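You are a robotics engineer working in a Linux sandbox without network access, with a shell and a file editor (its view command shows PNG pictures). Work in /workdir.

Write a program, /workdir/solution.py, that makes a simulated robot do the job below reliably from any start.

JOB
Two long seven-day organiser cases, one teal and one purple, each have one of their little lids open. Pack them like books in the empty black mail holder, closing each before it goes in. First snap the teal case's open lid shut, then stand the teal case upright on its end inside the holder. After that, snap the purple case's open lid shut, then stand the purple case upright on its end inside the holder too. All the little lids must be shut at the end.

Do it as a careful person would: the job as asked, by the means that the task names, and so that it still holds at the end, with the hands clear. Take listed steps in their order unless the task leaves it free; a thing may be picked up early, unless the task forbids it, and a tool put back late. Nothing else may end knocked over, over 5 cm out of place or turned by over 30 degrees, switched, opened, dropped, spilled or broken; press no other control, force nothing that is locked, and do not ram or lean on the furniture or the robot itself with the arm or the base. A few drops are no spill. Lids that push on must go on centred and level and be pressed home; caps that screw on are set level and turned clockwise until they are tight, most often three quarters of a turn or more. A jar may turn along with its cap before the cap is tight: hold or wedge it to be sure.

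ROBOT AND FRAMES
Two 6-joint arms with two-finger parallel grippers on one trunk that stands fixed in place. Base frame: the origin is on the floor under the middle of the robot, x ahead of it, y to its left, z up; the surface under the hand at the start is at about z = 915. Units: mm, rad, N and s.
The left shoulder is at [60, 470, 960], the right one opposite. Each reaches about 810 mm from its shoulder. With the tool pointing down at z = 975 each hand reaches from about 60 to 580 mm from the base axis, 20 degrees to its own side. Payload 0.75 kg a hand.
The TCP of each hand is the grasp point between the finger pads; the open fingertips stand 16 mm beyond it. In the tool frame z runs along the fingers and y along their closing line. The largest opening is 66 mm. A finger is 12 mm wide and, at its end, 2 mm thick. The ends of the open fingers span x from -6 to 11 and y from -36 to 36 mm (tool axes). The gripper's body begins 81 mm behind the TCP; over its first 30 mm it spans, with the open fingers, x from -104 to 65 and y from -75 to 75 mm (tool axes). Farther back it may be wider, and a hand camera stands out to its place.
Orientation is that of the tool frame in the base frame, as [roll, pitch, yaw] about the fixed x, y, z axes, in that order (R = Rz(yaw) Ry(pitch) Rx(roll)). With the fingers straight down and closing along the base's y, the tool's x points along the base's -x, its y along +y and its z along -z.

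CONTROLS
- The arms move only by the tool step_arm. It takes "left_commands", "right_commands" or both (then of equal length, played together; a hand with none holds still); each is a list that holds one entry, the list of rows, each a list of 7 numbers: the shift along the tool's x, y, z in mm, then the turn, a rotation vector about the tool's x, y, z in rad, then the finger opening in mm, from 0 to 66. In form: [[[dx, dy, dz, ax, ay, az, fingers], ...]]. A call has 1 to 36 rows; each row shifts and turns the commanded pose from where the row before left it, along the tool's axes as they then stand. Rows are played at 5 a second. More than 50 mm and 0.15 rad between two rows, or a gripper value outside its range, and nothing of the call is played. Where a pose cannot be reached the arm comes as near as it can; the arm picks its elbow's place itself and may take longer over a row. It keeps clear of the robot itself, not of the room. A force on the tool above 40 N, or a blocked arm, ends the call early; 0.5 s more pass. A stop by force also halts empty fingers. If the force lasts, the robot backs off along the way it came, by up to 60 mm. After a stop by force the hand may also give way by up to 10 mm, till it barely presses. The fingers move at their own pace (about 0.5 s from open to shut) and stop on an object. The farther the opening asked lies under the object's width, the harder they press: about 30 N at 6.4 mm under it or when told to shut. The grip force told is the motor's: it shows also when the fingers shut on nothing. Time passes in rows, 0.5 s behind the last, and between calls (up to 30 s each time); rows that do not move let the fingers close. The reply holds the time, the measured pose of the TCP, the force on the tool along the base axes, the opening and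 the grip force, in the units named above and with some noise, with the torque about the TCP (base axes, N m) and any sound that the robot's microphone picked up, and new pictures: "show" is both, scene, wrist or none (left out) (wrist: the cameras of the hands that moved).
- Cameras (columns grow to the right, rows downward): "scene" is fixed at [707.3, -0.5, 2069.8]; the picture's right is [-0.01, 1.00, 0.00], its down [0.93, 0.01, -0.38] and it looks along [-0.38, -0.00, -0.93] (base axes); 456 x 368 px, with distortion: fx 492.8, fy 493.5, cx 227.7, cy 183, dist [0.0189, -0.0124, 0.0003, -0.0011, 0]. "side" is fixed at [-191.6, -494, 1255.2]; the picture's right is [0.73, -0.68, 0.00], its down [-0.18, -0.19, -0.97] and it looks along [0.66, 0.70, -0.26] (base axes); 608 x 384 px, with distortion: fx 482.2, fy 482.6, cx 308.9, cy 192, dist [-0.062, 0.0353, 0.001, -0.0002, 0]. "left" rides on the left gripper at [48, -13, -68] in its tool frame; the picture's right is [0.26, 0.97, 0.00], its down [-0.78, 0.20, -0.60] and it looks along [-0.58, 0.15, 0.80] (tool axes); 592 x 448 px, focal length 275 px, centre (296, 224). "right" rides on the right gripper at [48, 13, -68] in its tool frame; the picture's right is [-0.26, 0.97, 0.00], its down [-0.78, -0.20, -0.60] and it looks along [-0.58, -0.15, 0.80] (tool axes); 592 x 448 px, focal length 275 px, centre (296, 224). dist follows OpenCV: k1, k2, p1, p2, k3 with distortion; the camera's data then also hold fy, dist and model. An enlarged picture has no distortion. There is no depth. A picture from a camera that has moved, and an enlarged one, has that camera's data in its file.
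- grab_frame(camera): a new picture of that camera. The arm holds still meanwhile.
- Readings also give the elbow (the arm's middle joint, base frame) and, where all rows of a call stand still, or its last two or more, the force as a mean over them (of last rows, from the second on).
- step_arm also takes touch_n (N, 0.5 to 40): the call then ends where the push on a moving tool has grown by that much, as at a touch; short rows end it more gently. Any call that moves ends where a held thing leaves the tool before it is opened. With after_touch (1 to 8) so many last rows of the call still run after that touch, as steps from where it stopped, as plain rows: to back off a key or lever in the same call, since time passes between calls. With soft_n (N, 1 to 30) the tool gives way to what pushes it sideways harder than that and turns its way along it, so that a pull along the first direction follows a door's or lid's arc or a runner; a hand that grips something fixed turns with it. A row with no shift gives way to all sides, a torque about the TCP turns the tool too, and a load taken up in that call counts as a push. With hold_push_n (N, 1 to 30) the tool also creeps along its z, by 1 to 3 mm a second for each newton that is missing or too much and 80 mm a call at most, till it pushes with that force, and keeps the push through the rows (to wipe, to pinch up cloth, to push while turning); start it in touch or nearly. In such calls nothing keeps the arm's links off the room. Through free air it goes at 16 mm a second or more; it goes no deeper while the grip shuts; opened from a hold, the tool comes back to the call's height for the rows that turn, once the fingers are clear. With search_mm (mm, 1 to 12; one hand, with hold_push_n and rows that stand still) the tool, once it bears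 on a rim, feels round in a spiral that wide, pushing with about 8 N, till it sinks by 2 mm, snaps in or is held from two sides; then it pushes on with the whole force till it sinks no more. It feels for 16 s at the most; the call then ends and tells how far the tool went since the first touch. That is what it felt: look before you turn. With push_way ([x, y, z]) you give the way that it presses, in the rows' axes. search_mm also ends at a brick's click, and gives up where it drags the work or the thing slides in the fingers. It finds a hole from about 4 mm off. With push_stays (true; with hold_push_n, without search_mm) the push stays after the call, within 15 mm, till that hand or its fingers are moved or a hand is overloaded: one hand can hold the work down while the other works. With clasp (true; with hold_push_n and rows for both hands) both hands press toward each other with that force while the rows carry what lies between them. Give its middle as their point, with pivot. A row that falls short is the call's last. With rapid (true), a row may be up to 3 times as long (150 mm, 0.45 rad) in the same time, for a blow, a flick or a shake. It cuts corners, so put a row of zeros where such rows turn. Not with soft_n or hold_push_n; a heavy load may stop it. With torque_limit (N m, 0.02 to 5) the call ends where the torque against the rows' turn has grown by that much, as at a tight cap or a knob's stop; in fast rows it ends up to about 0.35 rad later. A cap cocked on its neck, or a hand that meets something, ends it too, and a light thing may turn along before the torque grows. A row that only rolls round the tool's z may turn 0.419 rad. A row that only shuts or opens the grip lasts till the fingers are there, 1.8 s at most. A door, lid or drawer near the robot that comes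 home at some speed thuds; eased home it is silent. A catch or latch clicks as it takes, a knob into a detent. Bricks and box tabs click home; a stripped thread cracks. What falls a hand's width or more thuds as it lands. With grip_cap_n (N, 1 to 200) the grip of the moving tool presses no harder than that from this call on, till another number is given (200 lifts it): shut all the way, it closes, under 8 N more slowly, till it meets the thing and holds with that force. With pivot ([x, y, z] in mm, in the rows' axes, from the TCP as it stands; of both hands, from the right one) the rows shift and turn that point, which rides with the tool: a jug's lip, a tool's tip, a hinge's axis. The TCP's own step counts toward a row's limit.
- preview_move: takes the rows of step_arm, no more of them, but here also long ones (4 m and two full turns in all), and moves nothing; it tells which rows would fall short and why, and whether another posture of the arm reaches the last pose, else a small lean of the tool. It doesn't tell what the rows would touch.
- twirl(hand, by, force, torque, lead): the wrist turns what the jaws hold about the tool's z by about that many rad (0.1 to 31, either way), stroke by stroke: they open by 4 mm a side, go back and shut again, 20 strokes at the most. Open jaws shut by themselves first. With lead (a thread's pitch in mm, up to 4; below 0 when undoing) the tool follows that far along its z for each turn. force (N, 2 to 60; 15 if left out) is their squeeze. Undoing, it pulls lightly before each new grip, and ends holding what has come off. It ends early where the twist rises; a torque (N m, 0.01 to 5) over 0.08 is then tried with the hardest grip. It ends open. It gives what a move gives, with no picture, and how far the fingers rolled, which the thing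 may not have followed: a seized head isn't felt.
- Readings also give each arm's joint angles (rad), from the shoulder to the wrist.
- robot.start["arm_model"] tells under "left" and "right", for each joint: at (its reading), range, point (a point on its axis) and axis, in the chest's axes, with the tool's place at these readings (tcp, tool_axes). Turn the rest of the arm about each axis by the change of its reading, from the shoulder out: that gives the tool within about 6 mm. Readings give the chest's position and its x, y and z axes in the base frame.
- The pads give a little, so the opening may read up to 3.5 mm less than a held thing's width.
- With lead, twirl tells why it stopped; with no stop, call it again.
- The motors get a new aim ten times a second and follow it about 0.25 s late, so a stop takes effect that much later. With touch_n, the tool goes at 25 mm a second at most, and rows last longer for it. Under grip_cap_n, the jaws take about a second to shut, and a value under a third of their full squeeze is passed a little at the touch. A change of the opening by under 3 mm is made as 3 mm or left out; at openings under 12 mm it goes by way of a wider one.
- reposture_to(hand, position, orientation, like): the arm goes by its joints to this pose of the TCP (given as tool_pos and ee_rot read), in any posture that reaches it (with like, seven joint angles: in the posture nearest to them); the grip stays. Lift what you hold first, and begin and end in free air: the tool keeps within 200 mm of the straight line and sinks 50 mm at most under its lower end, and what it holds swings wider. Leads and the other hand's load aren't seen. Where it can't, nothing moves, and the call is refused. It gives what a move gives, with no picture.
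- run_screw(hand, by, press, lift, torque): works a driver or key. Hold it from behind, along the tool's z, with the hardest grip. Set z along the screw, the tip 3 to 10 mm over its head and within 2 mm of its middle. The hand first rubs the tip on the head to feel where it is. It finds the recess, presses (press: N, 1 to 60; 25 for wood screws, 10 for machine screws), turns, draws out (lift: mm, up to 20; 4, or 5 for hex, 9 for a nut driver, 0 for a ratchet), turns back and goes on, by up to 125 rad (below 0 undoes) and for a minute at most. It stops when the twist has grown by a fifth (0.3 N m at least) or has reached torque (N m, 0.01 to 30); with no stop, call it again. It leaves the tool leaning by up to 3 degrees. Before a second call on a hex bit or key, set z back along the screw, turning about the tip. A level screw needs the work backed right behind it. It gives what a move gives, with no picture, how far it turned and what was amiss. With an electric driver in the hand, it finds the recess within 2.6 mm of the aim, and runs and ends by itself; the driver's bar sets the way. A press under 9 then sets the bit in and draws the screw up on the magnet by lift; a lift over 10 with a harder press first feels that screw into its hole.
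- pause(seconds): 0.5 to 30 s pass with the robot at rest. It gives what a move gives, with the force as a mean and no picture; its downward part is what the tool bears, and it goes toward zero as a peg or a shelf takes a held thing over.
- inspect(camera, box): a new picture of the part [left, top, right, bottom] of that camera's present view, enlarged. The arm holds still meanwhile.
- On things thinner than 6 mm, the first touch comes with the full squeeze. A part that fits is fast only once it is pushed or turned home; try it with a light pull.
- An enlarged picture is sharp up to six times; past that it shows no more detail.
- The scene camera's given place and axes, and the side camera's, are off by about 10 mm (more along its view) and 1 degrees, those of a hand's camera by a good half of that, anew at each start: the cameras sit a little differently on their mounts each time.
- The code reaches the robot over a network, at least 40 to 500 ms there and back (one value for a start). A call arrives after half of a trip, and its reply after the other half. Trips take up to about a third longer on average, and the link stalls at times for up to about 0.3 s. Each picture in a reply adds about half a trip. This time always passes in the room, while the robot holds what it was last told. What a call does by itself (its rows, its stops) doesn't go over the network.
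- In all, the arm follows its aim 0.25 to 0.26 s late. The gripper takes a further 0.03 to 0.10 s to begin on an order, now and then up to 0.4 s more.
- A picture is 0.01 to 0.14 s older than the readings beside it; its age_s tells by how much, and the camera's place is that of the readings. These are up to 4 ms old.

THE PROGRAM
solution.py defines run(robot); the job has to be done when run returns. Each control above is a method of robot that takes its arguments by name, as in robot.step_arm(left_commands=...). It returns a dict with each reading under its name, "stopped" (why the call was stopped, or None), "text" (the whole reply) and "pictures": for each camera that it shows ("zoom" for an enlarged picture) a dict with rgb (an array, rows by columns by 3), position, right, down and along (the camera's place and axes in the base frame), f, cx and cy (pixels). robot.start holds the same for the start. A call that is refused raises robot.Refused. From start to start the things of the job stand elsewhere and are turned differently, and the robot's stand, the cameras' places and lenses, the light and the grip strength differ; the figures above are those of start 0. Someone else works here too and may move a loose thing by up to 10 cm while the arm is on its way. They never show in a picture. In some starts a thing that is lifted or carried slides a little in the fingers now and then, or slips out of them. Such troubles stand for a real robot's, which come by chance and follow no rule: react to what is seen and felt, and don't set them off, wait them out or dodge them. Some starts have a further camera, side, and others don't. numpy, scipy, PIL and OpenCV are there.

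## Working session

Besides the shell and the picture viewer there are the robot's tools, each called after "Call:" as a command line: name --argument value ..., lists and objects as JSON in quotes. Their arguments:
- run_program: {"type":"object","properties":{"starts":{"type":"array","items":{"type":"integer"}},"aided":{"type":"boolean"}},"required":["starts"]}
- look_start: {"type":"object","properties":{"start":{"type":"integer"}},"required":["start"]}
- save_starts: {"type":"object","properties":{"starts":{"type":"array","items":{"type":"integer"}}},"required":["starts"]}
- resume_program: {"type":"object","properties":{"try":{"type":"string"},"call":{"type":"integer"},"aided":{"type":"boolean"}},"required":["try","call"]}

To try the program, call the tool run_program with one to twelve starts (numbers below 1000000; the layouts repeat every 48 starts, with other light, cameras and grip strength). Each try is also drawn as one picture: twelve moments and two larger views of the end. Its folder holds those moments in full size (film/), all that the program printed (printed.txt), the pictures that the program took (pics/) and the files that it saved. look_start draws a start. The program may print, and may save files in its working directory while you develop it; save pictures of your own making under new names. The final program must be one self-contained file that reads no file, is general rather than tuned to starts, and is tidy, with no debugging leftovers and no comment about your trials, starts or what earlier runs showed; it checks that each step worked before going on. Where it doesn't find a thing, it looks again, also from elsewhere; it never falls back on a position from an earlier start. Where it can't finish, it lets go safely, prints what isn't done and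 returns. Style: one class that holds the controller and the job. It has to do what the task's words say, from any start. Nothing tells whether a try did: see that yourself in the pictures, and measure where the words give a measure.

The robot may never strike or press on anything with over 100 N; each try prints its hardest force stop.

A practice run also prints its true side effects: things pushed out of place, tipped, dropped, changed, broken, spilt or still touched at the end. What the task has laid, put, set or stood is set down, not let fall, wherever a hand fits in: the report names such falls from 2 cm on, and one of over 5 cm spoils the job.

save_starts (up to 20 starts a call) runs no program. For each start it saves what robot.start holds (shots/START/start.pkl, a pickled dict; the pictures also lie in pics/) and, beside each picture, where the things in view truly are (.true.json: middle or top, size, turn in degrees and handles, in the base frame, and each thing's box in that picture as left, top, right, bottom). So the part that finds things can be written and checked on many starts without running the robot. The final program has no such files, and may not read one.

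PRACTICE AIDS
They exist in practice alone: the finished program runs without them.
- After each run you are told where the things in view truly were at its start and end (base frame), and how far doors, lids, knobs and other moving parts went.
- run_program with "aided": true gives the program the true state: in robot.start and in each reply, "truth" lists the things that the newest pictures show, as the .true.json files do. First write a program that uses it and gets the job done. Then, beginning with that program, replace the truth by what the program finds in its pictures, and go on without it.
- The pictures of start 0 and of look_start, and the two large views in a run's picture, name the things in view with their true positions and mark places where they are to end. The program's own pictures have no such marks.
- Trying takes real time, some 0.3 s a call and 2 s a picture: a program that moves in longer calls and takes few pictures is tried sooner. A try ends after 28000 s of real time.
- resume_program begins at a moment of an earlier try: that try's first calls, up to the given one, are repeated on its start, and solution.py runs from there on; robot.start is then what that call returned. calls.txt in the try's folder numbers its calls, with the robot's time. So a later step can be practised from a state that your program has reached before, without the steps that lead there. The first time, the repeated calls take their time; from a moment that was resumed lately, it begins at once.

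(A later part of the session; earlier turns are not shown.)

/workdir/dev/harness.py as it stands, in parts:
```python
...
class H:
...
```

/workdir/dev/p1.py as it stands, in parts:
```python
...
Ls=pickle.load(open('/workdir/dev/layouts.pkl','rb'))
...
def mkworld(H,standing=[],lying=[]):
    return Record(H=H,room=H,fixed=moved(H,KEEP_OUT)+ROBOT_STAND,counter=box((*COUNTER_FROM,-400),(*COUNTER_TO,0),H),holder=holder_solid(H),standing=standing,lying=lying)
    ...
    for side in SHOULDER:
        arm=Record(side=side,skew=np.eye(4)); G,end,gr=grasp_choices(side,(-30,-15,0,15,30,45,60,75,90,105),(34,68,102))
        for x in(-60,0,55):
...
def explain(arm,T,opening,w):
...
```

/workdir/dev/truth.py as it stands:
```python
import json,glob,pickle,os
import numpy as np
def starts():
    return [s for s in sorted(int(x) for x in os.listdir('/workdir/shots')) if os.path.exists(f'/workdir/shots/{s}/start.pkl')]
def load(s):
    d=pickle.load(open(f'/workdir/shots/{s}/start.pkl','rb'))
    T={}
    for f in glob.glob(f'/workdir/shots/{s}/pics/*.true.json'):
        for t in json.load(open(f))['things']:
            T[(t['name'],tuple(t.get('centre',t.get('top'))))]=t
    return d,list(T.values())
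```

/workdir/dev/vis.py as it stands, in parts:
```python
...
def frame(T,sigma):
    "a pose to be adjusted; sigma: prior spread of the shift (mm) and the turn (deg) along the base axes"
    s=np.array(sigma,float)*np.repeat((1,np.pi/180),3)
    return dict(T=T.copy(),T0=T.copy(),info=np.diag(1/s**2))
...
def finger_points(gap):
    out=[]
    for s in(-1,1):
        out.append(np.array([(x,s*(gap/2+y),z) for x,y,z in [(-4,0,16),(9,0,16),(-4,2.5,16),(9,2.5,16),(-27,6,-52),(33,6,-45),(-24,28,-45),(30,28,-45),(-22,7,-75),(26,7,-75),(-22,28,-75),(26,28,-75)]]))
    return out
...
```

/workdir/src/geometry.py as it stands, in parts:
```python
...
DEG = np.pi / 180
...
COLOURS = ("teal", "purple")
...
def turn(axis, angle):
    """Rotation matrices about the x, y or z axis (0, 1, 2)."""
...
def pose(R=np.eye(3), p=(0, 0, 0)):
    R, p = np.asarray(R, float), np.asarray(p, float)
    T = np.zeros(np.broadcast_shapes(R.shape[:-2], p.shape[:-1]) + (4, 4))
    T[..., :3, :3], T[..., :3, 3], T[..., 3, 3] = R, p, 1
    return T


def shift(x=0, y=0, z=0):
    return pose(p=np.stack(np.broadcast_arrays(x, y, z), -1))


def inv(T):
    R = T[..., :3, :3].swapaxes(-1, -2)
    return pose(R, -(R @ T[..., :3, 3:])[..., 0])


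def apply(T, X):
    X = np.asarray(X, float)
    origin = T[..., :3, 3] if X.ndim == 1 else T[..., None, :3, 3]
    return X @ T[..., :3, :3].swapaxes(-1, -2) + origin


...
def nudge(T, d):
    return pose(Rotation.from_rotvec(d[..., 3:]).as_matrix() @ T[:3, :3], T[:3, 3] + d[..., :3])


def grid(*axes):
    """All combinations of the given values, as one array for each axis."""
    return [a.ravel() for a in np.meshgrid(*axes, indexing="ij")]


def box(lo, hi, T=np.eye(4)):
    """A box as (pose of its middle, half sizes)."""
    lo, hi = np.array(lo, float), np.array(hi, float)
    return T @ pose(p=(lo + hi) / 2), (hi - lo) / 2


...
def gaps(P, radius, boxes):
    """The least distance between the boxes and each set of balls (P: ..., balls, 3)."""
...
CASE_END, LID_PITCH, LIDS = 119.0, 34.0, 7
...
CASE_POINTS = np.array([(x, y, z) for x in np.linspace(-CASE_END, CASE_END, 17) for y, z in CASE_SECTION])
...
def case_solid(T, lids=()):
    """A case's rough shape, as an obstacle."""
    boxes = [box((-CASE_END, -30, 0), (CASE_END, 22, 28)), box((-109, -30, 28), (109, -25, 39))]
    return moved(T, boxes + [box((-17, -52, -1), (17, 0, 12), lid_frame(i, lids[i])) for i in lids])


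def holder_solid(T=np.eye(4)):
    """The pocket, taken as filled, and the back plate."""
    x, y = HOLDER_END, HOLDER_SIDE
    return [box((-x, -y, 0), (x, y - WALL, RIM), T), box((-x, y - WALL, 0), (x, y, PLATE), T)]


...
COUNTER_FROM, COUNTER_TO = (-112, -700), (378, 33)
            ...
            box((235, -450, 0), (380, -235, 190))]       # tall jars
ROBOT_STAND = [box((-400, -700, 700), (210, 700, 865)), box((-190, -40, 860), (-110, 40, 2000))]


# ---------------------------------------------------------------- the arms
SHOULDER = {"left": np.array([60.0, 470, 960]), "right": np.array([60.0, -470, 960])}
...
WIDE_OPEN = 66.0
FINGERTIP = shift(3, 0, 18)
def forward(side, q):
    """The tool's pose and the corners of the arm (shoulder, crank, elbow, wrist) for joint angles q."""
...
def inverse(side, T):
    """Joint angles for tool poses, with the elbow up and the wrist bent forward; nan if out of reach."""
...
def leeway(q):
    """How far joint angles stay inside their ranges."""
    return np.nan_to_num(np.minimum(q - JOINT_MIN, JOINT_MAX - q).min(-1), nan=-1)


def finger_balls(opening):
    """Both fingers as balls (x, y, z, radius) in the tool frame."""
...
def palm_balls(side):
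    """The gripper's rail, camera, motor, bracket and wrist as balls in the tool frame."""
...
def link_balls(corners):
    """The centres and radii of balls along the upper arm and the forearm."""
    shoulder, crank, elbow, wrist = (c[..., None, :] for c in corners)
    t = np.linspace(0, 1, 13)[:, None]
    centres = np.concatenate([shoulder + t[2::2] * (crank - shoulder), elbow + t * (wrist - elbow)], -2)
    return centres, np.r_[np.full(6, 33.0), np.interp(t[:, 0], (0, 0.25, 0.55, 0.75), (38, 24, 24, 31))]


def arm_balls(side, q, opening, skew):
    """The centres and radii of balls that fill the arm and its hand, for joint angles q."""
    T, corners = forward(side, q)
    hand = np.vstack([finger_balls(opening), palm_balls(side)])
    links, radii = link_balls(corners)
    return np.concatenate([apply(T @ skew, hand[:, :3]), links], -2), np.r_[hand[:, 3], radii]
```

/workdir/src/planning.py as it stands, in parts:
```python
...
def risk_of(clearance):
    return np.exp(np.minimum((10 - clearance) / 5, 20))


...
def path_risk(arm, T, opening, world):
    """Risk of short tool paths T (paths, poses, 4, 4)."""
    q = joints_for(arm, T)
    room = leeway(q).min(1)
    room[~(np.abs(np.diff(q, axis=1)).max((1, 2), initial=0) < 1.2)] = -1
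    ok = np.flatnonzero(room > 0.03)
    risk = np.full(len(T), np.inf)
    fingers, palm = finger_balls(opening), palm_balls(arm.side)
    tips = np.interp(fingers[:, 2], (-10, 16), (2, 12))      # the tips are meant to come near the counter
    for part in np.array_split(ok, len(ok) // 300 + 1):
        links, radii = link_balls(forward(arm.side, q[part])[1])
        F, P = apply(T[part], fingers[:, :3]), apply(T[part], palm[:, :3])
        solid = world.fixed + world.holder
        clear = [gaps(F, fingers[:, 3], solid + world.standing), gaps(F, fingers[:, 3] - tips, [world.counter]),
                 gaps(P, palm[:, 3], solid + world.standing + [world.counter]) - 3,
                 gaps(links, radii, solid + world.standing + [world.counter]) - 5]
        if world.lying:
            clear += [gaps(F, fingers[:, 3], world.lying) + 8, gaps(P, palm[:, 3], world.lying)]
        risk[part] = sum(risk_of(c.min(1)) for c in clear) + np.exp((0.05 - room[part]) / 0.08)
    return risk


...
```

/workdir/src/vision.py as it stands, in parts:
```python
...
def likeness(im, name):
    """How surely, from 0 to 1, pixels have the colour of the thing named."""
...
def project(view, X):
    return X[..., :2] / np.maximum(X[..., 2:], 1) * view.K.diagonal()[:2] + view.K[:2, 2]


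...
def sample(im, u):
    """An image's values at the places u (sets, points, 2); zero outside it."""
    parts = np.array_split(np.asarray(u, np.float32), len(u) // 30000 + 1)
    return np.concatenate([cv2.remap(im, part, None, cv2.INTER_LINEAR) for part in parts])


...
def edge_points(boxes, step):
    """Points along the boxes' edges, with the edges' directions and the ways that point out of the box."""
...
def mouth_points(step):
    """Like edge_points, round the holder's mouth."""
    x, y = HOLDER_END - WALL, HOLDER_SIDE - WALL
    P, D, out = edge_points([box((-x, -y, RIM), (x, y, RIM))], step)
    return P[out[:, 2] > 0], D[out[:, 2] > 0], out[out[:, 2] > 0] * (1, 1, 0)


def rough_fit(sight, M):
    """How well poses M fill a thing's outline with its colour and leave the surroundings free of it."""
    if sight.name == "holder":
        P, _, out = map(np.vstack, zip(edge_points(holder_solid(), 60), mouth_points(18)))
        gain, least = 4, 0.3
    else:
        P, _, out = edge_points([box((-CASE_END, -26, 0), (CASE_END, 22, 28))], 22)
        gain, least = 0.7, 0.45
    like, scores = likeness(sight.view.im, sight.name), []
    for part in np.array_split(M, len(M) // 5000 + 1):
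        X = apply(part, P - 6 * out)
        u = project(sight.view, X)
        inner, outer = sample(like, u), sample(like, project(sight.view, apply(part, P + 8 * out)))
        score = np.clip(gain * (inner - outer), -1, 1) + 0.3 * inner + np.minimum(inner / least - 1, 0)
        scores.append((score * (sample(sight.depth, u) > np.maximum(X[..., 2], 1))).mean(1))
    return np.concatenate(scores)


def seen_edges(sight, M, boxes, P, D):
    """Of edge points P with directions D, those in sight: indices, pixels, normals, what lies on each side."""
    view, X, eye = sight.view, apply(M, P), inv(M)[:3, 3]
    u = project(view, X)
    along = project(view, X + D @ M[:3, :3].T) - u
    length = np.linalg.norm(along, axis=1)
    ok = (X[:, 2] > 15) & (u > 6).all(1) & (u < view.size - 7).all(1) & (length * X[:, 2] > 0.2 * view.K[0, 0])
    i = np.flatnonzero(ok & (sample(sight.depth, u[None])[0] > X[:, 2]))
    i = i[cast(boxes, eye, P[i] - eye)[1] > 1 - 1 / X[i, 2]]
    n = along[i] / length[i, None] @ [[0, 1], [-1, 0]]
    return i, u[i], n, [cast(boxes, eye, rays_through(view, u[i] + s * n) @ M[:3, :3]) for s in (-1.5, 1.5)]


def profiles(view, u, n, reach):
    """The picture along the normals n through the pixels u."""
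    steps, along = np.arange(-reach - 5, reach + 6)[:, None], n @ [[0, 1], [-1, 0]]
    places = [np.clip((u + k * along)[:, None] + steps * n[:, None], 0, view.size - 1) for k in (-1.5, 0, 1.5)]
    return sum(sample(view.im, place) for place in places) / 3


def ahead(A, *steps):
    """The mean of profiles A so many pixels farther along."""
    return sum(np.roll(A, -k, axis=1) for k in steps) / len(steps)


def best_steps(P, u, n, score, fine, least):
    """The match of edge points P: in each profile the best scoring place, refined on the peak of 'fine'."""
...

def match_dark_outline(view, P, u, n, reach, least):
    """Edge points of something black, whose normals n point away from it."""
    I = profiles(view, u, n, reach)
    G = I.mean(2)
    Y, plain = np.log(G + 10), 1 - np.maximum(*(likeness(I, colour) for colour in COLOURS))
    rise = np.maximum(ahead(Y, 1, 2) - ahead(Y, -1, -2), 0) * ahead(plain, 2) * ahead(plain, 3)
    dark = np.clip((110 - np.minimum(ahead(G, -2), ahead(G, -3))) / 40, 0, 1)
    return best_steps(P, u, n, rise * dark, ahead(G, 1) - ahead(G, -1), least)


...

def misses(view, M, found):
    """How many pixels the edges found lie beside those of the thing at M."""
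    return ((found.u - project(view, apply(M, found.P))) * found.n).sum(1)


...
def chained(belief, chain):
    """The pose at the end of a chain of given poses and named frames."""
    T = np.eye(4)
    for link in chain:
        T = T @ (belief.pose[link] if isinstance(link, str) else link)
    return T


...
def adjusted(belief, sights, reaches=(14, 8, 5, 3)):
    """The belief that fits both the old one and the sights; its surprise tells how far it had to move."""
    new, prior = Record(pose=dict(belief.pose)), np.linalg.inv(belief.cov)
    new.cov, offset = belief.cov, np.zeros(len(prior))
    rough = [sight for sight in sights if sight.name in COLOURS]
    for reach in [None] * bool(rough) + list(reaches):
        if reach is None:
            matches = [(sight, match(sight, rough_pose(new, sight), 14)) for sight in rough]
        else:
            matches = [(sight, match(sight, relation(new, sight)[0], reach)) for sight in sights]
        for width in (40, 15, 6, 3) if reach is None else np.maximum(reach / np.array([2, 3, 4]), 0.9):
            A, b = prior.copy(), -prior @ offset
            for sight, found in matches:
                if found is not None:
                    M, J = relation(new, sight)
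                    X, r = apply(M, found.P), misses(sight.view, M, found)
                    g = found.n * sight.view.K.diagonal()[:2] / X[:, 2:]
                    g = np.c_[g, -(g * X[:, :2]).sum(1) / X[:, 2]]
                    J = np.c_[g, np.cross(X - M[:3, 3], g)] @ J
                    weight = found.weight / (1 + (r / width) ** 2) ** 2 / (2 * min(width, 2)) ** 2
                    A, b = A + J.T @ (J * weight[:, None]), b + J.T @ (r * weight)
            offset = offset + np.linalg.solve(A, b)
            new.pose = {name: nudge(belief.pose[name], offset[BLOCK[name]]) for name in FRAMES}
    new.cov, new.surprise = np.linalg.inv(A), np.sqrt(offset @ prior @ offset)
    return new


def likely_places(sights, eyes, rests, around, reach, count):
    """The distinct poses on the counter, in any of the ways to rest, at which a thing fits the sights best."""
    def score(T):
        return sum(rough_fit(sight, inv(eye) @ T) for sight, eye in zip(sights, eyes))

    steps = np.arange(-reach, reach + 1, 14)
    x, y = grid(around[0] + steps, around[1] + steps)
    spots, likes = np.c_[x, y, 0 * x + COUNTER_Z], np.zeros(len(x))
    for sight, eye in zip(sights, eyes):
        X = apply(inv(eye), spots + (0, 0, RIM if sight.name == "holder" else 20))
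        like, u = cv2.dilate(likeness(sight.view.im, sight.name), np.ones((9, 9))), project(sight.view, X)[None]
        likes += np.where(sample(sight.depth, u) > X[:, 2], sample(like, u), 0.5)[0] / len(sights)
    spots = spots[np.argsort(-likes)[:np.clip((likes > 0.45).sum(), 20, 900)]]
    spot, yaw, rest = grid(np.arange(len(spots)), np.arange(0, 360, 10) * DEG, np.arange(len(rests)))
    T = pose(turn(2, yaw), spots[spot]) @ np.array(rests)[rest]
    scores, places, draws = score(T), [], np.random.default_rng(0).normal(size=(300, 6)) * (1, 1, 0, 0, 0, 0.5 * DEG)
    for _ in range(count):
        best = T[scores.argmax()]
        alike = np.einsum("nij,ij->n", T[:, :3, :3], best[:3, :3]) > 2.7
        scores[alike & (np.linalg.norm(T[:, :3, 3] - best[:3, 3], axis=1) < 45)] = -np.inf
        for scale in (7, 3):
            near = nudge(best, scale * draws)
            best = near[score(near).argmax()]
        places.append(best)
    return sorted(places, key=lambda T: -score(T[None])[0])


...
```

```bash
cd /workdir; python - <<'E'
s=open('src/vision.py').read()
# generic rough shapes, fingers included
a=s.index('def rough_fit'); b=s.index('def seen_edges')
s=s[:a]+'''def finger_points(opening):
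    """Like edge_points, along the fingers' outline as their own camera sees it."""
    lines = [((18.2, 20.7, -30), (8.3, 0.2, 18), (0, 1, 0.3), np.linspace(0.25, 0.96, 20)),
             ((8.3, -0.2, 18), (-1.7, -0.3, 17.8), (0, -1, 1), np.linspace(0.25, 0.8, 6)),
             ((-1.7, -0.3, 17.8), (-17.8, 3.9, -30), (-1, -1, 0), np.linspace(0.04, 0.9, 20))]
    found = []
    for s, (a, b, out, shares) in product((-1, 1), lines if opening > 20 else lines[:1]):
        way = np.subtract(b, a)
        found += [np.array([a + t * way + (0, opening / 2, 0), way / np.linalg.norm(way), out]) * (1, s, 1)
                  for t in shares]
    return np.swapaxes(found, 0, 1)


def rough_fit(sight, M):
    """How well poses M fill a thing's outline with its colour and leave the surroundings free of it."""
    if sight.name == "holder":
        P, _, out = map(np.vstack, zip(edge_points(holder_solid(), 60), mouth_points(18)))
        margin, gain, least = 7, 4, 0.3
    elif sight.name == "fingers":
        P, _, out = finger_points(sight.opening)
        margin, gain, least = 1.2, 3, 0.05
    else:
        P, _, out = edge_points([box((-CASE_END, -26, 0), (CASE_END, 22, 28))], 22)
        margin, gain, least = 7, 0.7, 0.45
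    like, scores = likeness(sight.view.im, sight.name), []
    for part in np.array_split(M, len(M) // 5000 + 1):
        X = apply(part, P - margin * out)
        u = project(sight.view, X)
        inner, outer = sample(like, u), sample(like, project(sight.view, apply(part, P + margin * out)))
        score = np.clip(gain * (inner - outer), -1, 1) + 0.3 * inner + np.minimum(inner / least - 1, 0)
        scores.append((score * (sample(sight.depth, u) > np.maximum(X[..., 2], 1))).mean(1))
    return np.concatenate(scores)


'''+s[b:]
a=s.index('def match_dark_outline'); b=s.index('def misses')
s=s[:a]+'''def match_dark(sight, M, reach):
    """The outline of the black fingers, or that of the black holder and of its mouth, which is darker still."""
    if sight.name == "fingers":
        boxes, (P, D, out) = [], finger_points(sight.opening)
        count = len(P)
    else:
        boxes, step = holder_solid(), np.clip(6 * np.linalg.norm(M[:3, 3]) / sight.view.K[0, 0], 3, 8)
        P, D, out = map(np.vstack, zip(mouth_points(step), edge_points(boxes, step)))
        count = len(mouth_points(step)[0])
    i, u, n, (A, B) = seen_edges(sight, M, boxes, P, D)
    outward = ((project(sight.view, apply(M, P[i] + out[i])) - u) * n).sum(1) > 0
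    n[np.where(i < count, ~outward, A[0] < 0)] *= -1
    keep = (i < count) != ((A[0] < 0) != (B[0] < 0))
    if keep.sum() < 8:
        return None
    G = profiles(sight.view, u[keep], n[keep], reach).max(2)
    Y, dark = np.log(G + 10), np.clip((120 - np.minimum(ahead(G, -2), ahead(G, -3))) / 40, 0, 1)
    rise = np.maximum(ahead(Y, 1, 2) - ahead(Y, -1, -2), 0) * dark
    return best_steps(P[i][keep], u[keep], n[keep], rise, ahead(G, 1) - ahead(G, -1), 0.18)


def match(sight, M, reach):
    return (match_case if sight.name in COLOURS else match_dark)(sight, M, reach)


'''+s[b:]
s=s.replace('rough = [sight for sight in sights if sight.name in COLOURS]','rough = [sight for sight in sights if sight.name != "holder"]')
s=s.replace('def likely_places(sights, eyes, rests, around, reach, count):\n    """The distinct poses on the counter, in any of the ways to rest, at which a thing fits the sights best."""','def likely_places(belief, sights, rests, around, reach, count, possible=lambda T: slice(None)):\n    """The distinct poses on the counter, in any of the ways to rest, at which a thing fits the sights best."""\n    eyes = [chained(belief, sight.eye) for sight in sights]\n')
s=s.replace('''    scores, places, draws = score(T), [],''','''    T = T[possible(T)]
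    scores, places, draws = score(T), [],''')
open('src/vision.py','w').write(s)

s=open('src/geometry.py').read()
s=s.replace('''ROBOT_STAND = [box((-400, -700, 700), (210, 700, 865)), box((-190, -40, 860), (-110, 40, 2000))]''','''ROBOT_STAND = [box((-400, -700, 700), (210, 700, 865)), box((-190, -40, 860), (-110, 40, 2000))]
UNSEEN = [box((-900, -900, 700), (300, -600, 2000)), box((-900, 720, 700), (300, 900, 2000)),
          box((-900, -900, 700), (-300, 900, 2000))]     # beside and behind the robot''')
s+='''

def arm_solid(side, q):
    """An arm's rough shape, as an obstacle."""
    T, (shoulder, crank, elbow, wrist) = forward(side, q)
    boxes = [box((-115, -80, -230), (65, 80, 20), T), box(shoulder - (100, 100, 100), shoulder + (100, 100, 40))]
    for a, b in ((shoulder, crank), (elbow, wrist)):
        R = Rotation.align_vectors(b - a, (0, 0, 1))[0].as_matrix()
        boxes.append(box((-40, -40, -40), (40, 40, 340), pose(R, a)))
    return boxes


def gaps_to_own_arm(P, radius, corners):
    """The least distance between balls at the hand and the arm's base, upper arm and forearm."""
    shoulder, crank, elbow, wrist = (c[..., None, :] for c in corners)
    least = np.linalg.norm(P - shoulder + (0, 0, 40), axis=-1) - 110
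    for a, b, r in ((shoulder, crank, 35), (elbow, wrist, 28)):
        t = np.clip(((P - a) * (b - a)).sum(-1, keepdims=True) / 300 ** 2, 0, 1)
        least = np.minimum(least, np.linalg.norm(P - a - t * (b - a), axis=-1) - r)
    return (least - radius).min(-1)
'''
open('src/geometry.py','w').write(s)

s=open('src/planning.py').read()
s=s.replace('''        links, radii = link_balls(forward(arm.side, q[part])[1])
''','''        corners = forward(arm.side, q[part])[1]
        links, radii = link_balls(corners)
''')
s=s.replace("solid = world.fixed + world.holder\n","solid = world.fixed + world.holder + arm.avoid\n")
s=s.replace('''                 gaps(links, radii, solid + world.standing + [world.counter]) - 5]''','''                 gaps(links, radii, solid + world.standing + [world.counter]) - 5,
                 gaps_to_own_arm(P[..., :-3, :], palm[:-3, 3], corners) + 8]''')
s+='''

def lid_path(i, angle, behind):
    """The fingertip's way, in the case's frame, from behind open lid i round its hinge onto its front."""
    sweep = np.array([(behind, 62), (15, 60), (0, 56), (-8, 48), (-12, 40), (-13, 33)], float)
    if angle < 45 * DEG:
        sweep[:3] = (-13, 75), (-13, 66), (-13, 57)
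        sweep[3:, 0] = -13
    return np.c_[np.full(7, LID_PITCH * (i - 3)), np.vstack([sweep[0] + (0, 50), sweep])]


def plan_closing(arms, K, lids, world):
    """The least risky way to shut the first of the open lids: an arm and its poses in the case's frame."""
    i = min(lids)
    back, along, yaw, behind = grid(np.array([-30, -15, 0, 15, 30, 45]) * DEG, np.arange(-45, 46, 15) * DEG,
                                    np.arange(0, 360, 30) * DEG, (42, 30))
    R = turn(0, -back) @ turn(1, along) @ turn(2, yaw) @ np.diag([1.0, -1, -1])
    tips = np.array([lid_path(i, lids[i], b) for b in behind])
    tips[:, :2, 1] += 25 * np.maximum(np.tan(-back), 0)[:, None]
    G = pose(R[:, None], tips) @ inv(FINGERTIP)
    fingers = finger_balls(0)
    cost = (2 * (1 - np.cos(back) * np.cos(along)) + 4 * np.maximum(-back, 0) + 0.2 * np.sin(yaw) ** 2
            + 0.3 * (behind < 40) + 0.1 * R[:, 0, 0] * np.sign(i - 3)
            + 0.5 * risk_of(gaps(apply(G[:, :2], fingers[:, :3]), fingers[:, 3], case_solid(np.eye(4), lids)).min(1) + 8))
    plans = []
    for arm in arms:
        risk = cost + path_risk(arm, K @ G, 0, world) + path_risk(arm, K @ G[:, :1], WIDE_OPEN, world)
        plans.append(Record(risk=risk.min(), arm=arm, path=G[risk.argmin()]))
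    return min(plans, key=lambda plan: plan.risk)


def clearances(arm, q, load, world):
    """How far postures q keep the arm, and a case held at 'load' in the tool frame, from everything."""
    solid = world.fixed + world.holder + world.standing + world.lying + [world.counter] + arm.avoid + UNSEEN
    T, corners = forward(arm.side, q)
    palm = palm_balls(arm.side)[:-3]
    least = np.minimum(gaps(*arm_balls(arm.side, q, arm.opening, arm.skew), solid),
                       gaps_to_own_arm(apply(T, palm[:, :3]), palm[:, 3], corners) + 18)
    if load is not None:
        P = apply(T @ arm.skew @ load, CASE_POINTS)
        least = np.minimum(least, np.minimum(gaps(P, 0, solid), gaps_to_own_arm(P, 0, corners)))
    return least


JOINT_REACH = np.array([500, 450, 400, 220, 280, 150])     # about how far a joint's turn moves things, per rad


def joint_line(a, b, step):
    n = int(np.linalg.norm((b - a) * JOINT_REACH) / step) + 1
    return a + np.linspace(0, 1, n + 1)[1:, None] * (b - a)


def plan_travel(arm, start, goal, load, world):
    """Postures from start to goal on a short way that keeps clear of everything; None if there is none."""
    def toll(q):
        clear = clearances(arm, q, load, world)
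        cost = 1 + np.exp(np.minimum((22 - clear) / 5, 12))
        if load is not None:      # should the case slip, the counter is to be close under it
            middle = (inv(world.room) @ forward(arm.side, q)[0] @ load)[:, :3, 3]
            edge = np.minimum(middle[:, :2] - COUNTER_FROM, COUNTER_TO - middle[:, :2]).min(1)
            cost += np.clip((50 - edge) / 25, 0, 6) + middle[:, 2] / 200
        return cost, clear

    rng, ends = np.random.default_rng(0), forward(arm.side, np.array([start, goal]))[0]
    allowed = min(clearances(arm, np.array([start, goal]), load, world).min() - 3, 6)
    for count in (60, 200, 500):
        near = [inverse(arm.side, nudge(T, rng.normal(size=(count, 6)) * (45, 45, 35, .15, .15, .15) + 40 * np.eye(6)[2]))
                for T in ends]
        straight = [inverse(arm.side, np.array([shift(z=d) @ T, T @ shift(z=-d)])) for T in ends for d in (25, 60, 110)]
        between = (start + rng.random((3 * count, 1)) * (goal - start)
                   + rng.normal(size=(3 * count, 6)) * rng.random((3 * count, 1)) * (0.5, 0.5, 0.5, 0.8, 0.6, 0.8))
        q = np.vstack(straight + near + [between])
        q = q[leeway(q) > 0.05]
        q = np.vstack([start, goal, q[clearances(arm, q, load, world) > max(allowed + 3, 8)]])
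        tolls = np.minimum(toll(q)[0], 3)
        length = np.linalg.norm((q[:, None] - q) * JOINT_REACH, axis=-1)
        cost, checked = 30 + length * np.minimum(tolls[:, None], tolls), set()
        for _ in range(3 * count):
            before, way = dijkstra(cost, indices=1, return_predecessors=True)[1], [0]
            while way[-1] > 1 or len(way) == 1:
                way.append(before[way[-1]])
            if way[-1] < 0:
                break
            legs = [(a, b) for a, b in zip(way, way[1:]) if (a, b) not in checked]
            if not legs:
                return q[way]
            for a, b in legs:
                tolls, clear = toll(joint_line(q[a], q[b], 12))
                cost[a, b] = cost[b, a] = 30 + length[a, b] * tolls.mean() if clear.min() > allowed else np.inf
                checked |= {(a, b), (b, a)}
    return None


def resting_posture(arm, now, eyes, world):
    """A posture over the robot's own table that is out of the way of the work and of the cameras' view of it."""
    x, y, z, pitch = grid(np.arange(-80, 200, 40), np.arange(150, 400, 40), (1000, 1060, 1120), np.array([0, 30, 60]) * DEG)
    spots = np.c_[x, y * np.sign(SHOULDER[arm.side][1]), z]
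    way = spots - SHOULDER[arm.side]
    q = inverse(arm.side, pose(turn(2, np.arctan2(way[:, 1], way[:, 0])) @ turn(1, np.pi - pitch), spots))
    q = q[leeway(q) > 0.15]
    centres, radii = arm_balls(arm.side, q, WIDE_OPEN, arm.skew)
    work = apply(world.room, np.array([(0, 0, 200), (-80, -40, 100), (0, -230, 0), (200, -100, 0), (0, -150, 200)]))
    cost = np.exp((40 - clearances(arm, q, None, world)) / 10) + 0.1 * np.abs(q - now).sum(1)
    cost += 5 * np.exp(-gaps(centres, radii, [box((-200, -330, 0), (300, 40, 400), world.room)]) / 60)
    for eye, spot in product(eyes, work):
        line = (spot - eye) / np.linalg.norm(spot - eye)
        cost += 0.5 * np.exp(-np.maximum((np.linalg.norm(np.cross(centres - eye, line), axis=-1) - radii).min(1), 0) / 30)
    return q[cost.argmin()]
'''
open('src/planning.py','w').write(s)
E
cd dev; sed -i 's/skew=np.eye(4))/skew=np.eye(4),avoid=[],opening=66)/' p1.py p2.py
cat > p3.py <<'E'
from p1 import *
import truth
arms=[Record(side=s,skew=np.eye(4),avoid=[],opening=66) for s in SHOULDER]
print(Ls[0].keys())
for k in [int(a) for a in sys.argv[1:]] or sorted(Ls):
    O=Ls[k]['O']; H=O['holder']; txt=f"{k:2d} {np.round(H[:2,3]).astype(int)}"; t=time.time()
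    d,_=truth.load(k if k in truth.starts() else k+48); eyes=[np.array(d['pictures'][c]['position']) for c in('scene','side')]
    q={s:np.delete(d[s+'_joint angles'],2) for s in SHOULDER}
    lids=dict(teal={3:70*DEG},purple={5:70*DEG})
    w=mkworld(H,[],case_solid(O['purple'],lids['purple'])+case_solid(O['teal'],lids['teal']))
    for a,o in(arms,arms[::-1]):
        a.avoid=arm_solid(o.side,q[o.side]); r=resting_posture(a,q[a.side],eyes,w); p=plan_travel(a,q[a.side],r,None,w)
        c=clearances(a,q[a.side][None],None,w)[0]
        txt+=f" | {a.side[0]} {np.round(forward(a.side,r)[0][:3,3]).astype(int)} c0 {c:.0f} "+('NONE' if p is None else f"n{len(p)} min{min(clearances(a,joint_line(x,y,5),None,w).min() for x,y in zip(p,p[1:])):.0f}")
        q[a.side]=r
    for a,o in(arms,arms[::-1]): a.avoid=arm_solid(o.side,q[o.side])
    txt+=f' {time.time()-t:.1f}s'
    for n,o in(COLOURS,COLOURS[::-1]):
        w2=mkworld(H,[],case_solid(O[o],lids[o]) if n=='teal' else [])
        p=plan_closing(arms,O[n],lids[n],w2); z=p.path[0][:3,2]
        txt+=f" | {n[0]} {p.arm.side[0]} {p.risk:.1f} z{np.round(z[:2],1)}"
        if p.risk>3: txt+=' '+explain(p.arm,O[n]@p.path,0,w2)
    print(txt,f'{time.time()-t:.1f}s',flush=True)
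E
export OMP_NUM_THREADS=1 OPENBLAS_NUM_THREADS=1; python p3.py 2>&1 | cut -c1-230
```

```text
Still running in the background as job /tmp/bash_jobs.1000/d55379191931 (pid 2886).
```

```bash
sleep 20; cat /tmp/bash_jobs.1000/d55379191931/stdout; ps aux | grep p3.py | head -3; kill -- -$(cat /tmp/bash_jobs.1000/d55379191931/pid); cd /workdir/dev; export OMP_NUM_THREADS=1 OPENBLAS_NUM_THREADS=1; timeout 100 python -X faulthandler -c "
import faulthandler; faulthandler.dump_traceback_later(40,exit=True)
import sys; sys.argv=['p3.py','0','1','2','3']; exec(open('p3.py').read())" 2>&1 | cut -c1-230
```

```text
agent     3012  0.0  0.0   4320  2676 ?        S    23:58   0:00 grep p3.py
dict_keys(['O', 'q', 'start'])
 0 [375 120] | l [ -80  390 1060] c0 30 n2 min30 | r [ -40 -190 1120] c0 35 n2 min38 0.1s | t r 0.1 z[ 0.  -0.3] | p r 0.1 z[-0.3  0. ] 0.5s
Timeout (0:00:40)!
Thread 0x00007faff3afd780 (most recent call first):
  File "<string>", line 273 in plan_travel
  File "<string>", line 12 in <module>
  File "<string>", line 3 in <module>
```

```bash
cd /workdir/dev; cat > p4.py <<'E'
from p1 import *
import truth
arms=[Record(side=s,skew=np.eye(4),avoid=[],opening=66) for s in SHOULDER]
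for k in sorted(Ls):
    O=Ls[k]['O']; H=O['holder']; txt=f"{k:2d} {np.round(H[:2,3]).astype(int)}"; t=time.time()
    d,_=truth.load(k if k in truth.starts() else k+48); eyes=[np.array(d['pictures'][c]['position']) for c in('scene','side')]
    q={s:np.delete(d[s+'_joint angles'],2) for s in SHOULDER}
    w=mkworld(H,[],case_solid(O['purple'])+case_solid(O['teal'])); show=False
    for a,o in(arms,arms[::-1]):
        a.avoid=arm_solid(o.side,q[o.side]); r=resting_posture(a,q[a.side],eyes,w)
        c=clearances(a,np.array([q[a.side],r]),None,w)
        txt+=f" | {a.side[0]} {np.round(forward(a.side,r)[0][:3,3]).astype(int)} c {np.round(c)} lee {leeway(q[a.side]):.2f}"
        if c.min()<12: show=True; txt+=' '+explain(a,forward(a.side,q[a.side])[0][None],66,w)
        q[a.side]=r
    if show or k<4: print(txt)
E
export OMP_NUM_THREADS=1 OPENBLAS_NUM_THREADS=1; timeout 200 python p4.py | cut -c1-220
```

```text
 0 [375 120] | l [ -80  390 1060] c [30. 48.] lee 0.23 | r [ -40 -190 1120] c [35. 44.] lee 0.42
 1 [392 138] | l [ -80  230 1060] c [-39.  48.] lee 0.47  q5[0] 0.47 | r [   0 -150 1060] c [43. 48.] lee 0.29
 2 [251 279] | l [ -80  350 1060] c [47. 48.] lee 0.46 | r [   0 -150 1060] c [44. 48.] lee 0.30
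 3 [375  15] | l [ 160  390 1120] c [ 7. 48.] lee -0.28 F-plate[0]9 P-plate[0]7 q3[0] -0.28 | r [ -40 -190 1120] c [15. 44.] lee 0.48
 5 [286 244] | l [ -80  350 1060] c [ 5. 48.] lee 0.47 F-plate[0]5 P-plate[0]15 q5[0] 0.47 | r [   0 -150 1060] c [44. 48.] lee 0.30
10 [251 209] | l [ -40  390 1120] c [ 6. 48.] lee 0.32 F-plate[0]6 q5[0] 0.32 | r [ -40 -190 1000] c [44. 46.] lee 0.30
13 [375 120] | l [ -80  390 1060] c [ 8. 48.] lee 0.35 F-plate[0]8 P-plate[0]13 q5[0] 0.35 | r [ -40 -190 1120] c [31. 44.] lee 0.44
17 [286 315] | l [ -80  350 1060] c [11. 48.] lee 0.48 F-plate[0]11 P-plate[0]18 q5[0] 0.48 | r [   0 -150 1060] c [44. 48.] lee 0.30
18 [375 -30] | l [ 160  390 1120] c [44. 48.] lee 0.30 | r [   0 -150 1120] c [ 4. 47.] lee 0.11 P-cabinet[0]4 q5[0] 0.11
21 [375  20] | l [ 160  390 1120] c [10. 48.] lee 0.05 F-plate[0]14 P-plate[0]10 q3[0] 0.04 | r [ -40 -190 1120] c [45. 44.] lee 0.33
22 [375  20] | l [ 160  390 1120] c [47. 48.] lee 0.49 | r [   0 -150 1120] c [ 1. 47.] lee 0.47 P-cabinet[0]1 L-cabinet[0]3 q5[0] 0.47
23 [286 244] | l [ -80  350 1060] c [ 9. 48.] lee 0.46 F-plate[0]9 q5[0] 0.46 | r [   0 -150 1060] c [44. 48.] lee 0.30
24 [322 138] | l [ -80  270 1060] c [-47.  48.] lee 0.46  q5[0] 0.46 | r [ -40 -190 1000] c [42. 46.] lee 0.20
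25 [375  20] | l [ 160  390 1120] c [47. 48.] lee 0.49 | r [ -40 -190 1000] c [-0. 46.] lee 0.48 P-cabinet[0]-0 L-cabinet[0]2 q5[0] 0.48
26 [286 315] | l [ -80  350 1060] c [ 3. 48.] lee 0.40 F-plate[0]3 q5[0] 0.40 | r [   0 -150 1060] c [44. 48.] lee 0.30
33 [286 244] | l [ -80  350 1060] c [ 7. 48.] lee 0.46 F-plate[0]7 q5[0] 0.46 | r [   0 -150 1060] c [38. 48.] lee -0.04
39 [322  67] | l [ -80  230 1060] c [ 3. 48.] lee -0.00 F-plate[0]3 P-plate[0]18 q3[0] -0.00 | r [ -40 -190 1000] c [46. 46.] lee 0.41
44 [325  70] | l [ 160  390 1120] c [47. 48.] lee 0.49 | r [ -80 -190 1000] c [ 5. 39.] lee 0.46 P-cabinet[0]5 L-cabinet[0]7 q5[0] 0.46
```

```bash
cd /workdir; python - <<'E'
s=open('src/planning.py').read()
a=s.index('def plan_travel'); b=s.index('def resting_posture')
s=s[:a]+'''def travel_toll(arm, q, load, world):
    """What it costs to pass through postures q, and their clearances."""
    clear = clearances(arm, q, load, world)
    toll = 1 + np.exp(np.minimum((22 - clear) / 5, 12))
    toll += np.clip(-gaps(*arm_balls(arm.side, q, 0, arm.skew), UNSEEN) / 10, 0, 10)
    if load is not None:      # should the case slip, the counter is to be close under it
        middle = (inv(world.room) @ forward(arm.side, q)[0] @ load)[:, :3, 3]
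        inside = np.minimum(middle[:, :2] - COUNTER_FROM, COUNTER_TO - middle[:, :2]).min(1)
        toll += np.clip((50 - inside) / 25, 0, 6) + middle[:, 2] / 200
    return toll, clear


def stopovers(arm, start, goal, count, rng):
    """Postures that a way from start to goal may lead through: near its ends and between them."""
    ends = forward(arm.side, np.array([start, goal]))[0]
    near = [[shift(z=d) @ T, T @ shift(z=-d)] for T in ends for d in (25, 60, 110)]
    near += [nudge(T, rng.normal((0, 0, 45, 0, 0, 0), (50, 50, 40, 0.2, 0.2, 0.2), (count, 6))) for T in ends]
    scatter = rng.normal(0, (0.5, 0.5, 0.5, 0.8, 0.6, 0.8), (3 * count, 6)) * rng.random((3 * count, 1))
    q = np.vstack([inverse(arm.side, np.vstack(near)), start + rng.random((3 * count, 1)) * (goal - start) + scatter])
    return q[leeway(q) > min(0.05, leeway(start))]


def plan_travel(arm, start, goal, load, world):
    """Postures from start to goal on a short way that keeps clear of everything; None if there is none."""
    rng = np.random.default_rng(0)
    allowed = min(clearances(arm, np.array([start, goal]), load, world).min() - 3, 6)
    for count in (60, 90, 120, 120):
        q = stopovers(arm, start, goal, count, rng)
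        q = np.vstack([start, goal, q[clearances(arm, q, load, world) > 8]])
        length = np.linalg.norm((q[:, None] - q) * JOINT_REACH, axis=-1)
        tolls = np.minimum(travel_toll(arm, q, load, world)[0], 3)
        cost, tried = 30 + length * (tolls[:, None] + tolls) / 2, np.eye(len(q), dtype=bool)
        for step in range(301):      # legs are tried only as they come to lie on the cheapest way
            known = cost if step < 300 else np.where(tried, cost, np.inf)
            total, before = dijkstra(known, indices=1, return_predecessors=True)
            way = [0]
            while np.isfinite(total[0]) and way[-1] != 1:
                way.append(before[way[-1]])
            legs = [(a, b) for a, b in zip(way, way[1:]) if not tried[a, b]]
            if not legs:
                break
            for a, b in legs:
                tolls, clear = travel_toll(arm, joint_line(q[a], q[b], 12), load, world)
                cost[a, b] = cost[b, a] = 30 + length[a, b] * tolls.mean() if clear.min() > allowed else np.inf
                tried[a, b] = tried[b, a] = True
        if len(way) > 1:
            return q[way]
    return None


'''+s[b:]
s=s.replace(" + [world.counter] + arm.avoid + UNSEEN\n"," + [world.counter] + arm.avoid\n")
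s=s.replace("    cost = np.exp((40 - clearances(arm, q, None, world)) / 10) + 0.1 * np.abs(q - now).sum(1)","    cost = travel_toll(arm, q, None, world)[0] + 0.1 * np.abs(q - now).sum(1)")
s=s.replace("np.arange(-80, 200, 40), np.arange(150, 400, 40)","np.arange(-40, 200, 40), np.arange(130, 340, 40)")
open('src/planning.py','w').write(s)
E
cd dev; export OMP_NUM_THREADS=1 OPENBLAS_NUM_THREADS=1; timeout 400 python p3.py > a.txt 2>&1; cut -c1-210 a.txt
```

```text
dict_keys(['O', 'q', 'start'])
 0 [375 120] | l [ -40  330 1120] c0 30 n3 min31 | r [ -40 -170 1120] c0 35 n3 min31 0.1s | t r 0.1 z[ 0.  -0.3] | p r 0.1 z[-0.3  0. ] 0.4s
 1 [392 138] | l [ -40  250 1120] c0 47 n3 min47 | r [ -40 -210 1120] c0 43 n2 min43 0.1s | t r 1.7 z[-0.7 -0.5] | p r 0.8 z[ 0.7 -0.4] 0.3s
 2 [251 279] | l [ -40  330 1120] c0 47 n3 min41 | r [ -40 -210 1120] c0 44 n2 min44 1.7s | t l 2.4 z[0.  0.3] | p r 0.4 z[-0.5 -0.2] 2.1s
 3 [375  15] | l [ -40  330 1120] c0 7 n4 min9 | r [ -40 -210 1120] c0 15 n4 min17 0.4s | t r 0.3 z[ 0.  -0.5] | p r 0.0 z[0. 0.] 0.8s
 4 [425 170] | l [ -40  210 1120] c0 32 n3 min31 | r [ -40 -210 1120] c0 45 n2 min45 0.2s | t l 0.5 z[0.5 0. ] | p r 0.1 z[-0.3  0. ] 0.5s
 5 [286 244] | l [ -40  330 1120] c0 5 n5 min7 | r [ -40 -210 1120] c0 44 n2 min44 0.9s | t l 8.2 z[0. 0.] L-plate[1]6 q6[6] 0.22 | p r 2.5 z[-0.7  0. ] 1.1s
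 6 [375  20] | l [ -40  330 1120] c0 47 n2 min45 | r [   0 -130 1120] c0 32 n3 min34 0.1s | t r 1.4 z[0.3 0.2] | p r 0.3 z[-0.5  0. ] 0.5s
 7 [475 120] | l [ -40  210 1120] c0 42 n2 min42 | r [   0 -130 1120] c0 47 n2 min47 0.1s | t r 1.2 z[0.7 0. ] | p r 1.0 z[0.7 0. ] 0.3s
 8 [216 244] | l [ -40  330 1120] c0 40 n3 min30 | r [   0 -210 1120] c0 44 n2 min44 1.6s | t r 1.1 z[-0.5 -0.4] | p r 0.1 z[-0.3  0. ] 2.0s
 9 [375  70] | l [ -40  330 1120] c0 46 n2 min45 | r [ -40 -250 1000] c0 46 n3 min46 0.1s | t r 0.2 z[ 0.  -0.3] | p r 0.3 z[ 0.5 -0.2] 0.3s
10 [251 209] | l [ -40  330 1120] c0 6 n4 min9 | r [ -40 -210 1120] c0 44 n2 min44 0.7s | t l 5.6 z[0. 0.] F-pocket[1]8 P-pocket[6]20 L-plate[6]10 q5[0] 0.64 | p l 1.4 z[-0.7 -0.5] 1.0s
11 [216 244] | l [ -40  330 1120] c0 16 n4 min19 | r [ -40 -210 1120] c0 44 n2 min44 1.7s | t l 0.2 z[-0.3  0. ] | p l 3.0 z[ 0.  -0.5] 2.1s
12 [216 244] | l [ -40  330 1120] c0 43 n3 min25 | r [   0 -130 1120] c0 44 n2 min44 2.1s | t l 1.3 z[-0.7 -0.2] | p l 0.6 z[-0.5 -0.4] 2.6s
13 [375 120] | l [ -40  330 1120] c0 8 n3 min9 | r [ -40 -210 1120] c0 31 n3 min34 0.2s | t r 0.2 z[ 0.  -0.3] | p r 0.2 z[-0.3  0. ] 0.6s
14 [375  20] | l [ -40  330 1120] c0 45 n2 min45 | r [ -40 -170 1120] c0 16 n5 min19 0.2s | t r 0.7 z[0.5 0. ] | p r -0.1 z[0. 0.] 0.5s
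15 [325  70] | l [ -40  330 1120] c0 14 n3 min16 | r [ -40 -170 1120] c0 31 n4 min31 0.2s | t r 1.8 z[0.3 0. ] | p r -0.1 z[0. 0.] 0.6s
16 [216 315] | l [ -40  330 1120] c0 22 n4 min23 | r [ -40 -210 1120] c0 44 n2 min44 0.5s | t l 0.2 z[0. 0.] | p r 0.4 z[-0.5 -0.2] 0.9s
17 [286 315] | l [ -40  330 1120] c0 11 n4 min14 | r [   0 -210 1120] c0 44 n2 min44 0.2s | t l 0.7 z[0. 0.] | p l 4.2 z[ 0.  -0.5] L-plate[6]8 q5[6] 0.55 0.6s
18 [375 -30] | l [ 160  330 1120] c0 44 n2 min44 | r [ -40 -250 1120] c0 4 n4 min7 0.2s | t r 0.6 z[0.3 0. ] | p r -0.0 z[0. 0.] 0.6s
19 [216 244] | l [ -40  330 1120] c0 38 n3 min30 | r [ -40 -210 1120] c0 44 n2 min44 0.7s | t l 2.0 z[0. 0.] | p l 3.1 z[ 0.  -0.5] L-plate[6]10 q5[6] 0.63 1.0s
20 [375  20] | l [ -40  330 1120] c0 45 n2 min45 | r [ -40 -210 1000] c0 16 n4 min19 0.1s | t r 1.5 z[0.3 0. ] | p r 0.0 z[0. 0.] 0.4s
21 [375  20] | l [ -40  330 1120] c0 10 n3 min11 | r [ -40 -130 1120] c0 45 n2 min45 0.2s | t r 1.4 z[0.5 0. ] | p r -0.1 z[0. 0.] 0.4s
22 [375  20] | l [ -40  330 1120] c0 47 n2 min45 | r [ -40 -170 1120] c0 1 n4 min2 1.1s | t r 0.1 z[0. 0.] | p r 0.3 z[ 0.5 -0.2] 1.4s
23 [286 244] | l [ -40  330 1120] c0 9 n4 min12 | r [ -40 -210 1120] c0 44 n2 min44 0.7s | t l 5.8 z[-0.7 -0.2] F-pocket[1]6 L-plate[6]15 q6[0] 0.22 | p r 0.4 z[-0.5 -0.2] 1.0s
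24 [322 138] | l [ -40  290 1120] c0 47 n4 min28 | r [ -40 -210 1120] c0 42 n2 min42 1.4s | t l 2.7 z[0.  0.5] | p r 0.1 z[-0.3  0. ] 1.6s
25 [375  20] | l [ -40  330 1120] c0 47 n2 min45 | r [ -40 -130 1000] c0 -0 n4 min3 0.5s | t r 1.5 z[0.5 0. ] | p r 0.3 z[ 0.5 -0.2] 0.7s
26 [286 315] | l [ -40  330 1120] c0 3 n3 min6 | r [   0 -210 1120] c0 44 n2 min44 0.2s | t l 0.6 z[0. 0.] | p l 2.3 z[ 0.  -0.3] 0.5s
27 [375  20] | l [ -40  330 1120] c0 15 n3 min18 | r [ -40 -170 1120] c0 16 n5 min19 0.1s | t r 0.3 z[ 0.  -0.5] | p r 1.7 z[0.3 0.2] 0.3s
28 [216 244] | l [ -40  330 1120] c0 18 n4 min19 | r [ -40 -210 1120] c0 32 n3 min33 0.7s | t l 0.4 z[0. 0.] | p r 0.4 z[-0.5 -0.2] 0.9s
29 [325 -31] | l [ 160  330 1120] c0 44 n2 min44 | r [ -40 -250 1120] c0 19 n4 min22 0.1s | t r 0.1 z[0. 0.] | p r 0.1 z[-0.3  0. ] 0.5s
30 [375 120] | l [ -40  330 1120] c0 30 n3 min31 | r [ -40 -210 1120] c0 29 n3 min31 0.1s | t r 0.1 z[ 0.  -0.3] | p r 0.1 z[-0.3  0. ] 0.5s
31 [325 -30] | l [ 160  330 1120] c0 44 n2 min44 | r [ -40 -130 1120] c0 22 n3 min24 0.1s | t r 0.2 z[ 0.  -0.3] | p r 0.1 z[ 0.3 -0.2] 0.5s
32 [375  20] | l [ -40  330 1120] c0 44 n2 min44 | r [ -40 -130 1000] c0 20 n4 min22 0.2s | t r 0.1 z[0. 0.] | p r 0.1 z[-0.3  0. ] 0.6s
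33 [286 244] | l [ -40  330 1120] c0 7 n4 min10 | r [ -40 -210 1120] c0 38 n2 min39 0.5s | t l 22.5 z[0.  0.3] F-pocket[1]2 L-plate[6]2 q5[0] 0.37 | p l 6.7 z[-0.7 -0.5] P-counter[6]17 L-plate[6]8 q2[6] 0.71 0.
34 [475 120] | l [ -40  210 1120] c0 44 n2 min44 | r [   0 -130 1120] c0 47 n2 min47 0.1s | t r 0.3 z[-0.3 -0.2] | p r 0.1 z[-0.3  0. ] 0.3s
35 [425 -30] | l [ -40  250 1120] c0 44 n2 min44 | r [   0 -130 1120] c0 27 n3 min27 0.1s | t r 0.0 z[0. 0.] | p r 1.7 z[0.  0.3] 0.4s
36 [325 -30] | l [ 160  330 1120] c0 45 n2 min45 | r [ -40 -210 1120] c0 18 n4 min20 0.1s | t r 0.1 z[ 0.  -0.3] | p r 0.2 z[ 0.3 -0.2] 0.4s
37 [375 120] | l [ -40  330 1120] c0 47 n2 min45 | r [ -40 -170 1120] c0 31 n4 min31 0.1s | t r 10.2 z[0.3 0.5] F-pocket[1]1 q3[0] 0.28 | p r 0.1 z[-0.3  0. ] 0.4s
38 [375  20] | l [ -40  330 1120] c0 46 n2 min45 | r [ -40 -130 1000] c0 20 n3 min23 0.1s | t r 1.5 z[0.3 0. ] | p r 0.2 z[ 0.3 -0.2] 0.3s
39 [322  67] | l [ -40  250 1120] c0 3 n4 min5 | r [ -40 -210 1120] c0 46 n2 min46 1.0s | t r 2.1 z[-0.7  0.2] | p r 0.2 z[-0.3  0. ] 1.1s
40 [216 315] | l [ -40  330 1120] c0 46 n3 min36 | r [ -40 -210 1120] c0 44 n2 min44 0.3s | t l 2.7 z[0.3 0. ] | p r 1.1 z[-0.7 -0.4] 0.7s
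41 [325 -30] | l [ 160  330 1120] c0 45 n2 min45 | r [ -40 -250 1120] c0 17 n5 min19 0.1s | t r 0.1 z[ 0.  -0.3] | p r 0.3 z[ 0.  -0.3] 0.4s
43 [475  20] | l [ -40  210 1120] c0 36 n2 min37 | r [   0 -130 1120] c0 47 n2 min47 0.1s | t r 0.3 z[-0.3 -0.2] | p r 0.2 z[-0.3  0. ] 0.3s
44 [325  70] | l [ -40  330 1120] c0 47 n2 min45 | r [ -40 -250 1000] c0 5 n4 min8 0.2s | t r 0.1 z[0. 0.] | p r 0.5 z[ 0.5 -0.4] 0.4s
45 [216 244] | l [ -40  330 1120] c0 35 n3 min29 | r [ -40 -210 1120] c0 44 n2 min44 1.2s | t r 0.8 z[-0.7  0. ] | p r 0.4 z[-0.5 -0.2] 1.4s
47 [325 -30] | l [ 160  330 1120] c0 44 n2 min44 | r [ -40 -210 1120] c0 17 n4 min19 0.1s | t r 0.1 z[ 0.  -0.3] | p r 0.1 z[-0.3  0. ] 0.4s
```

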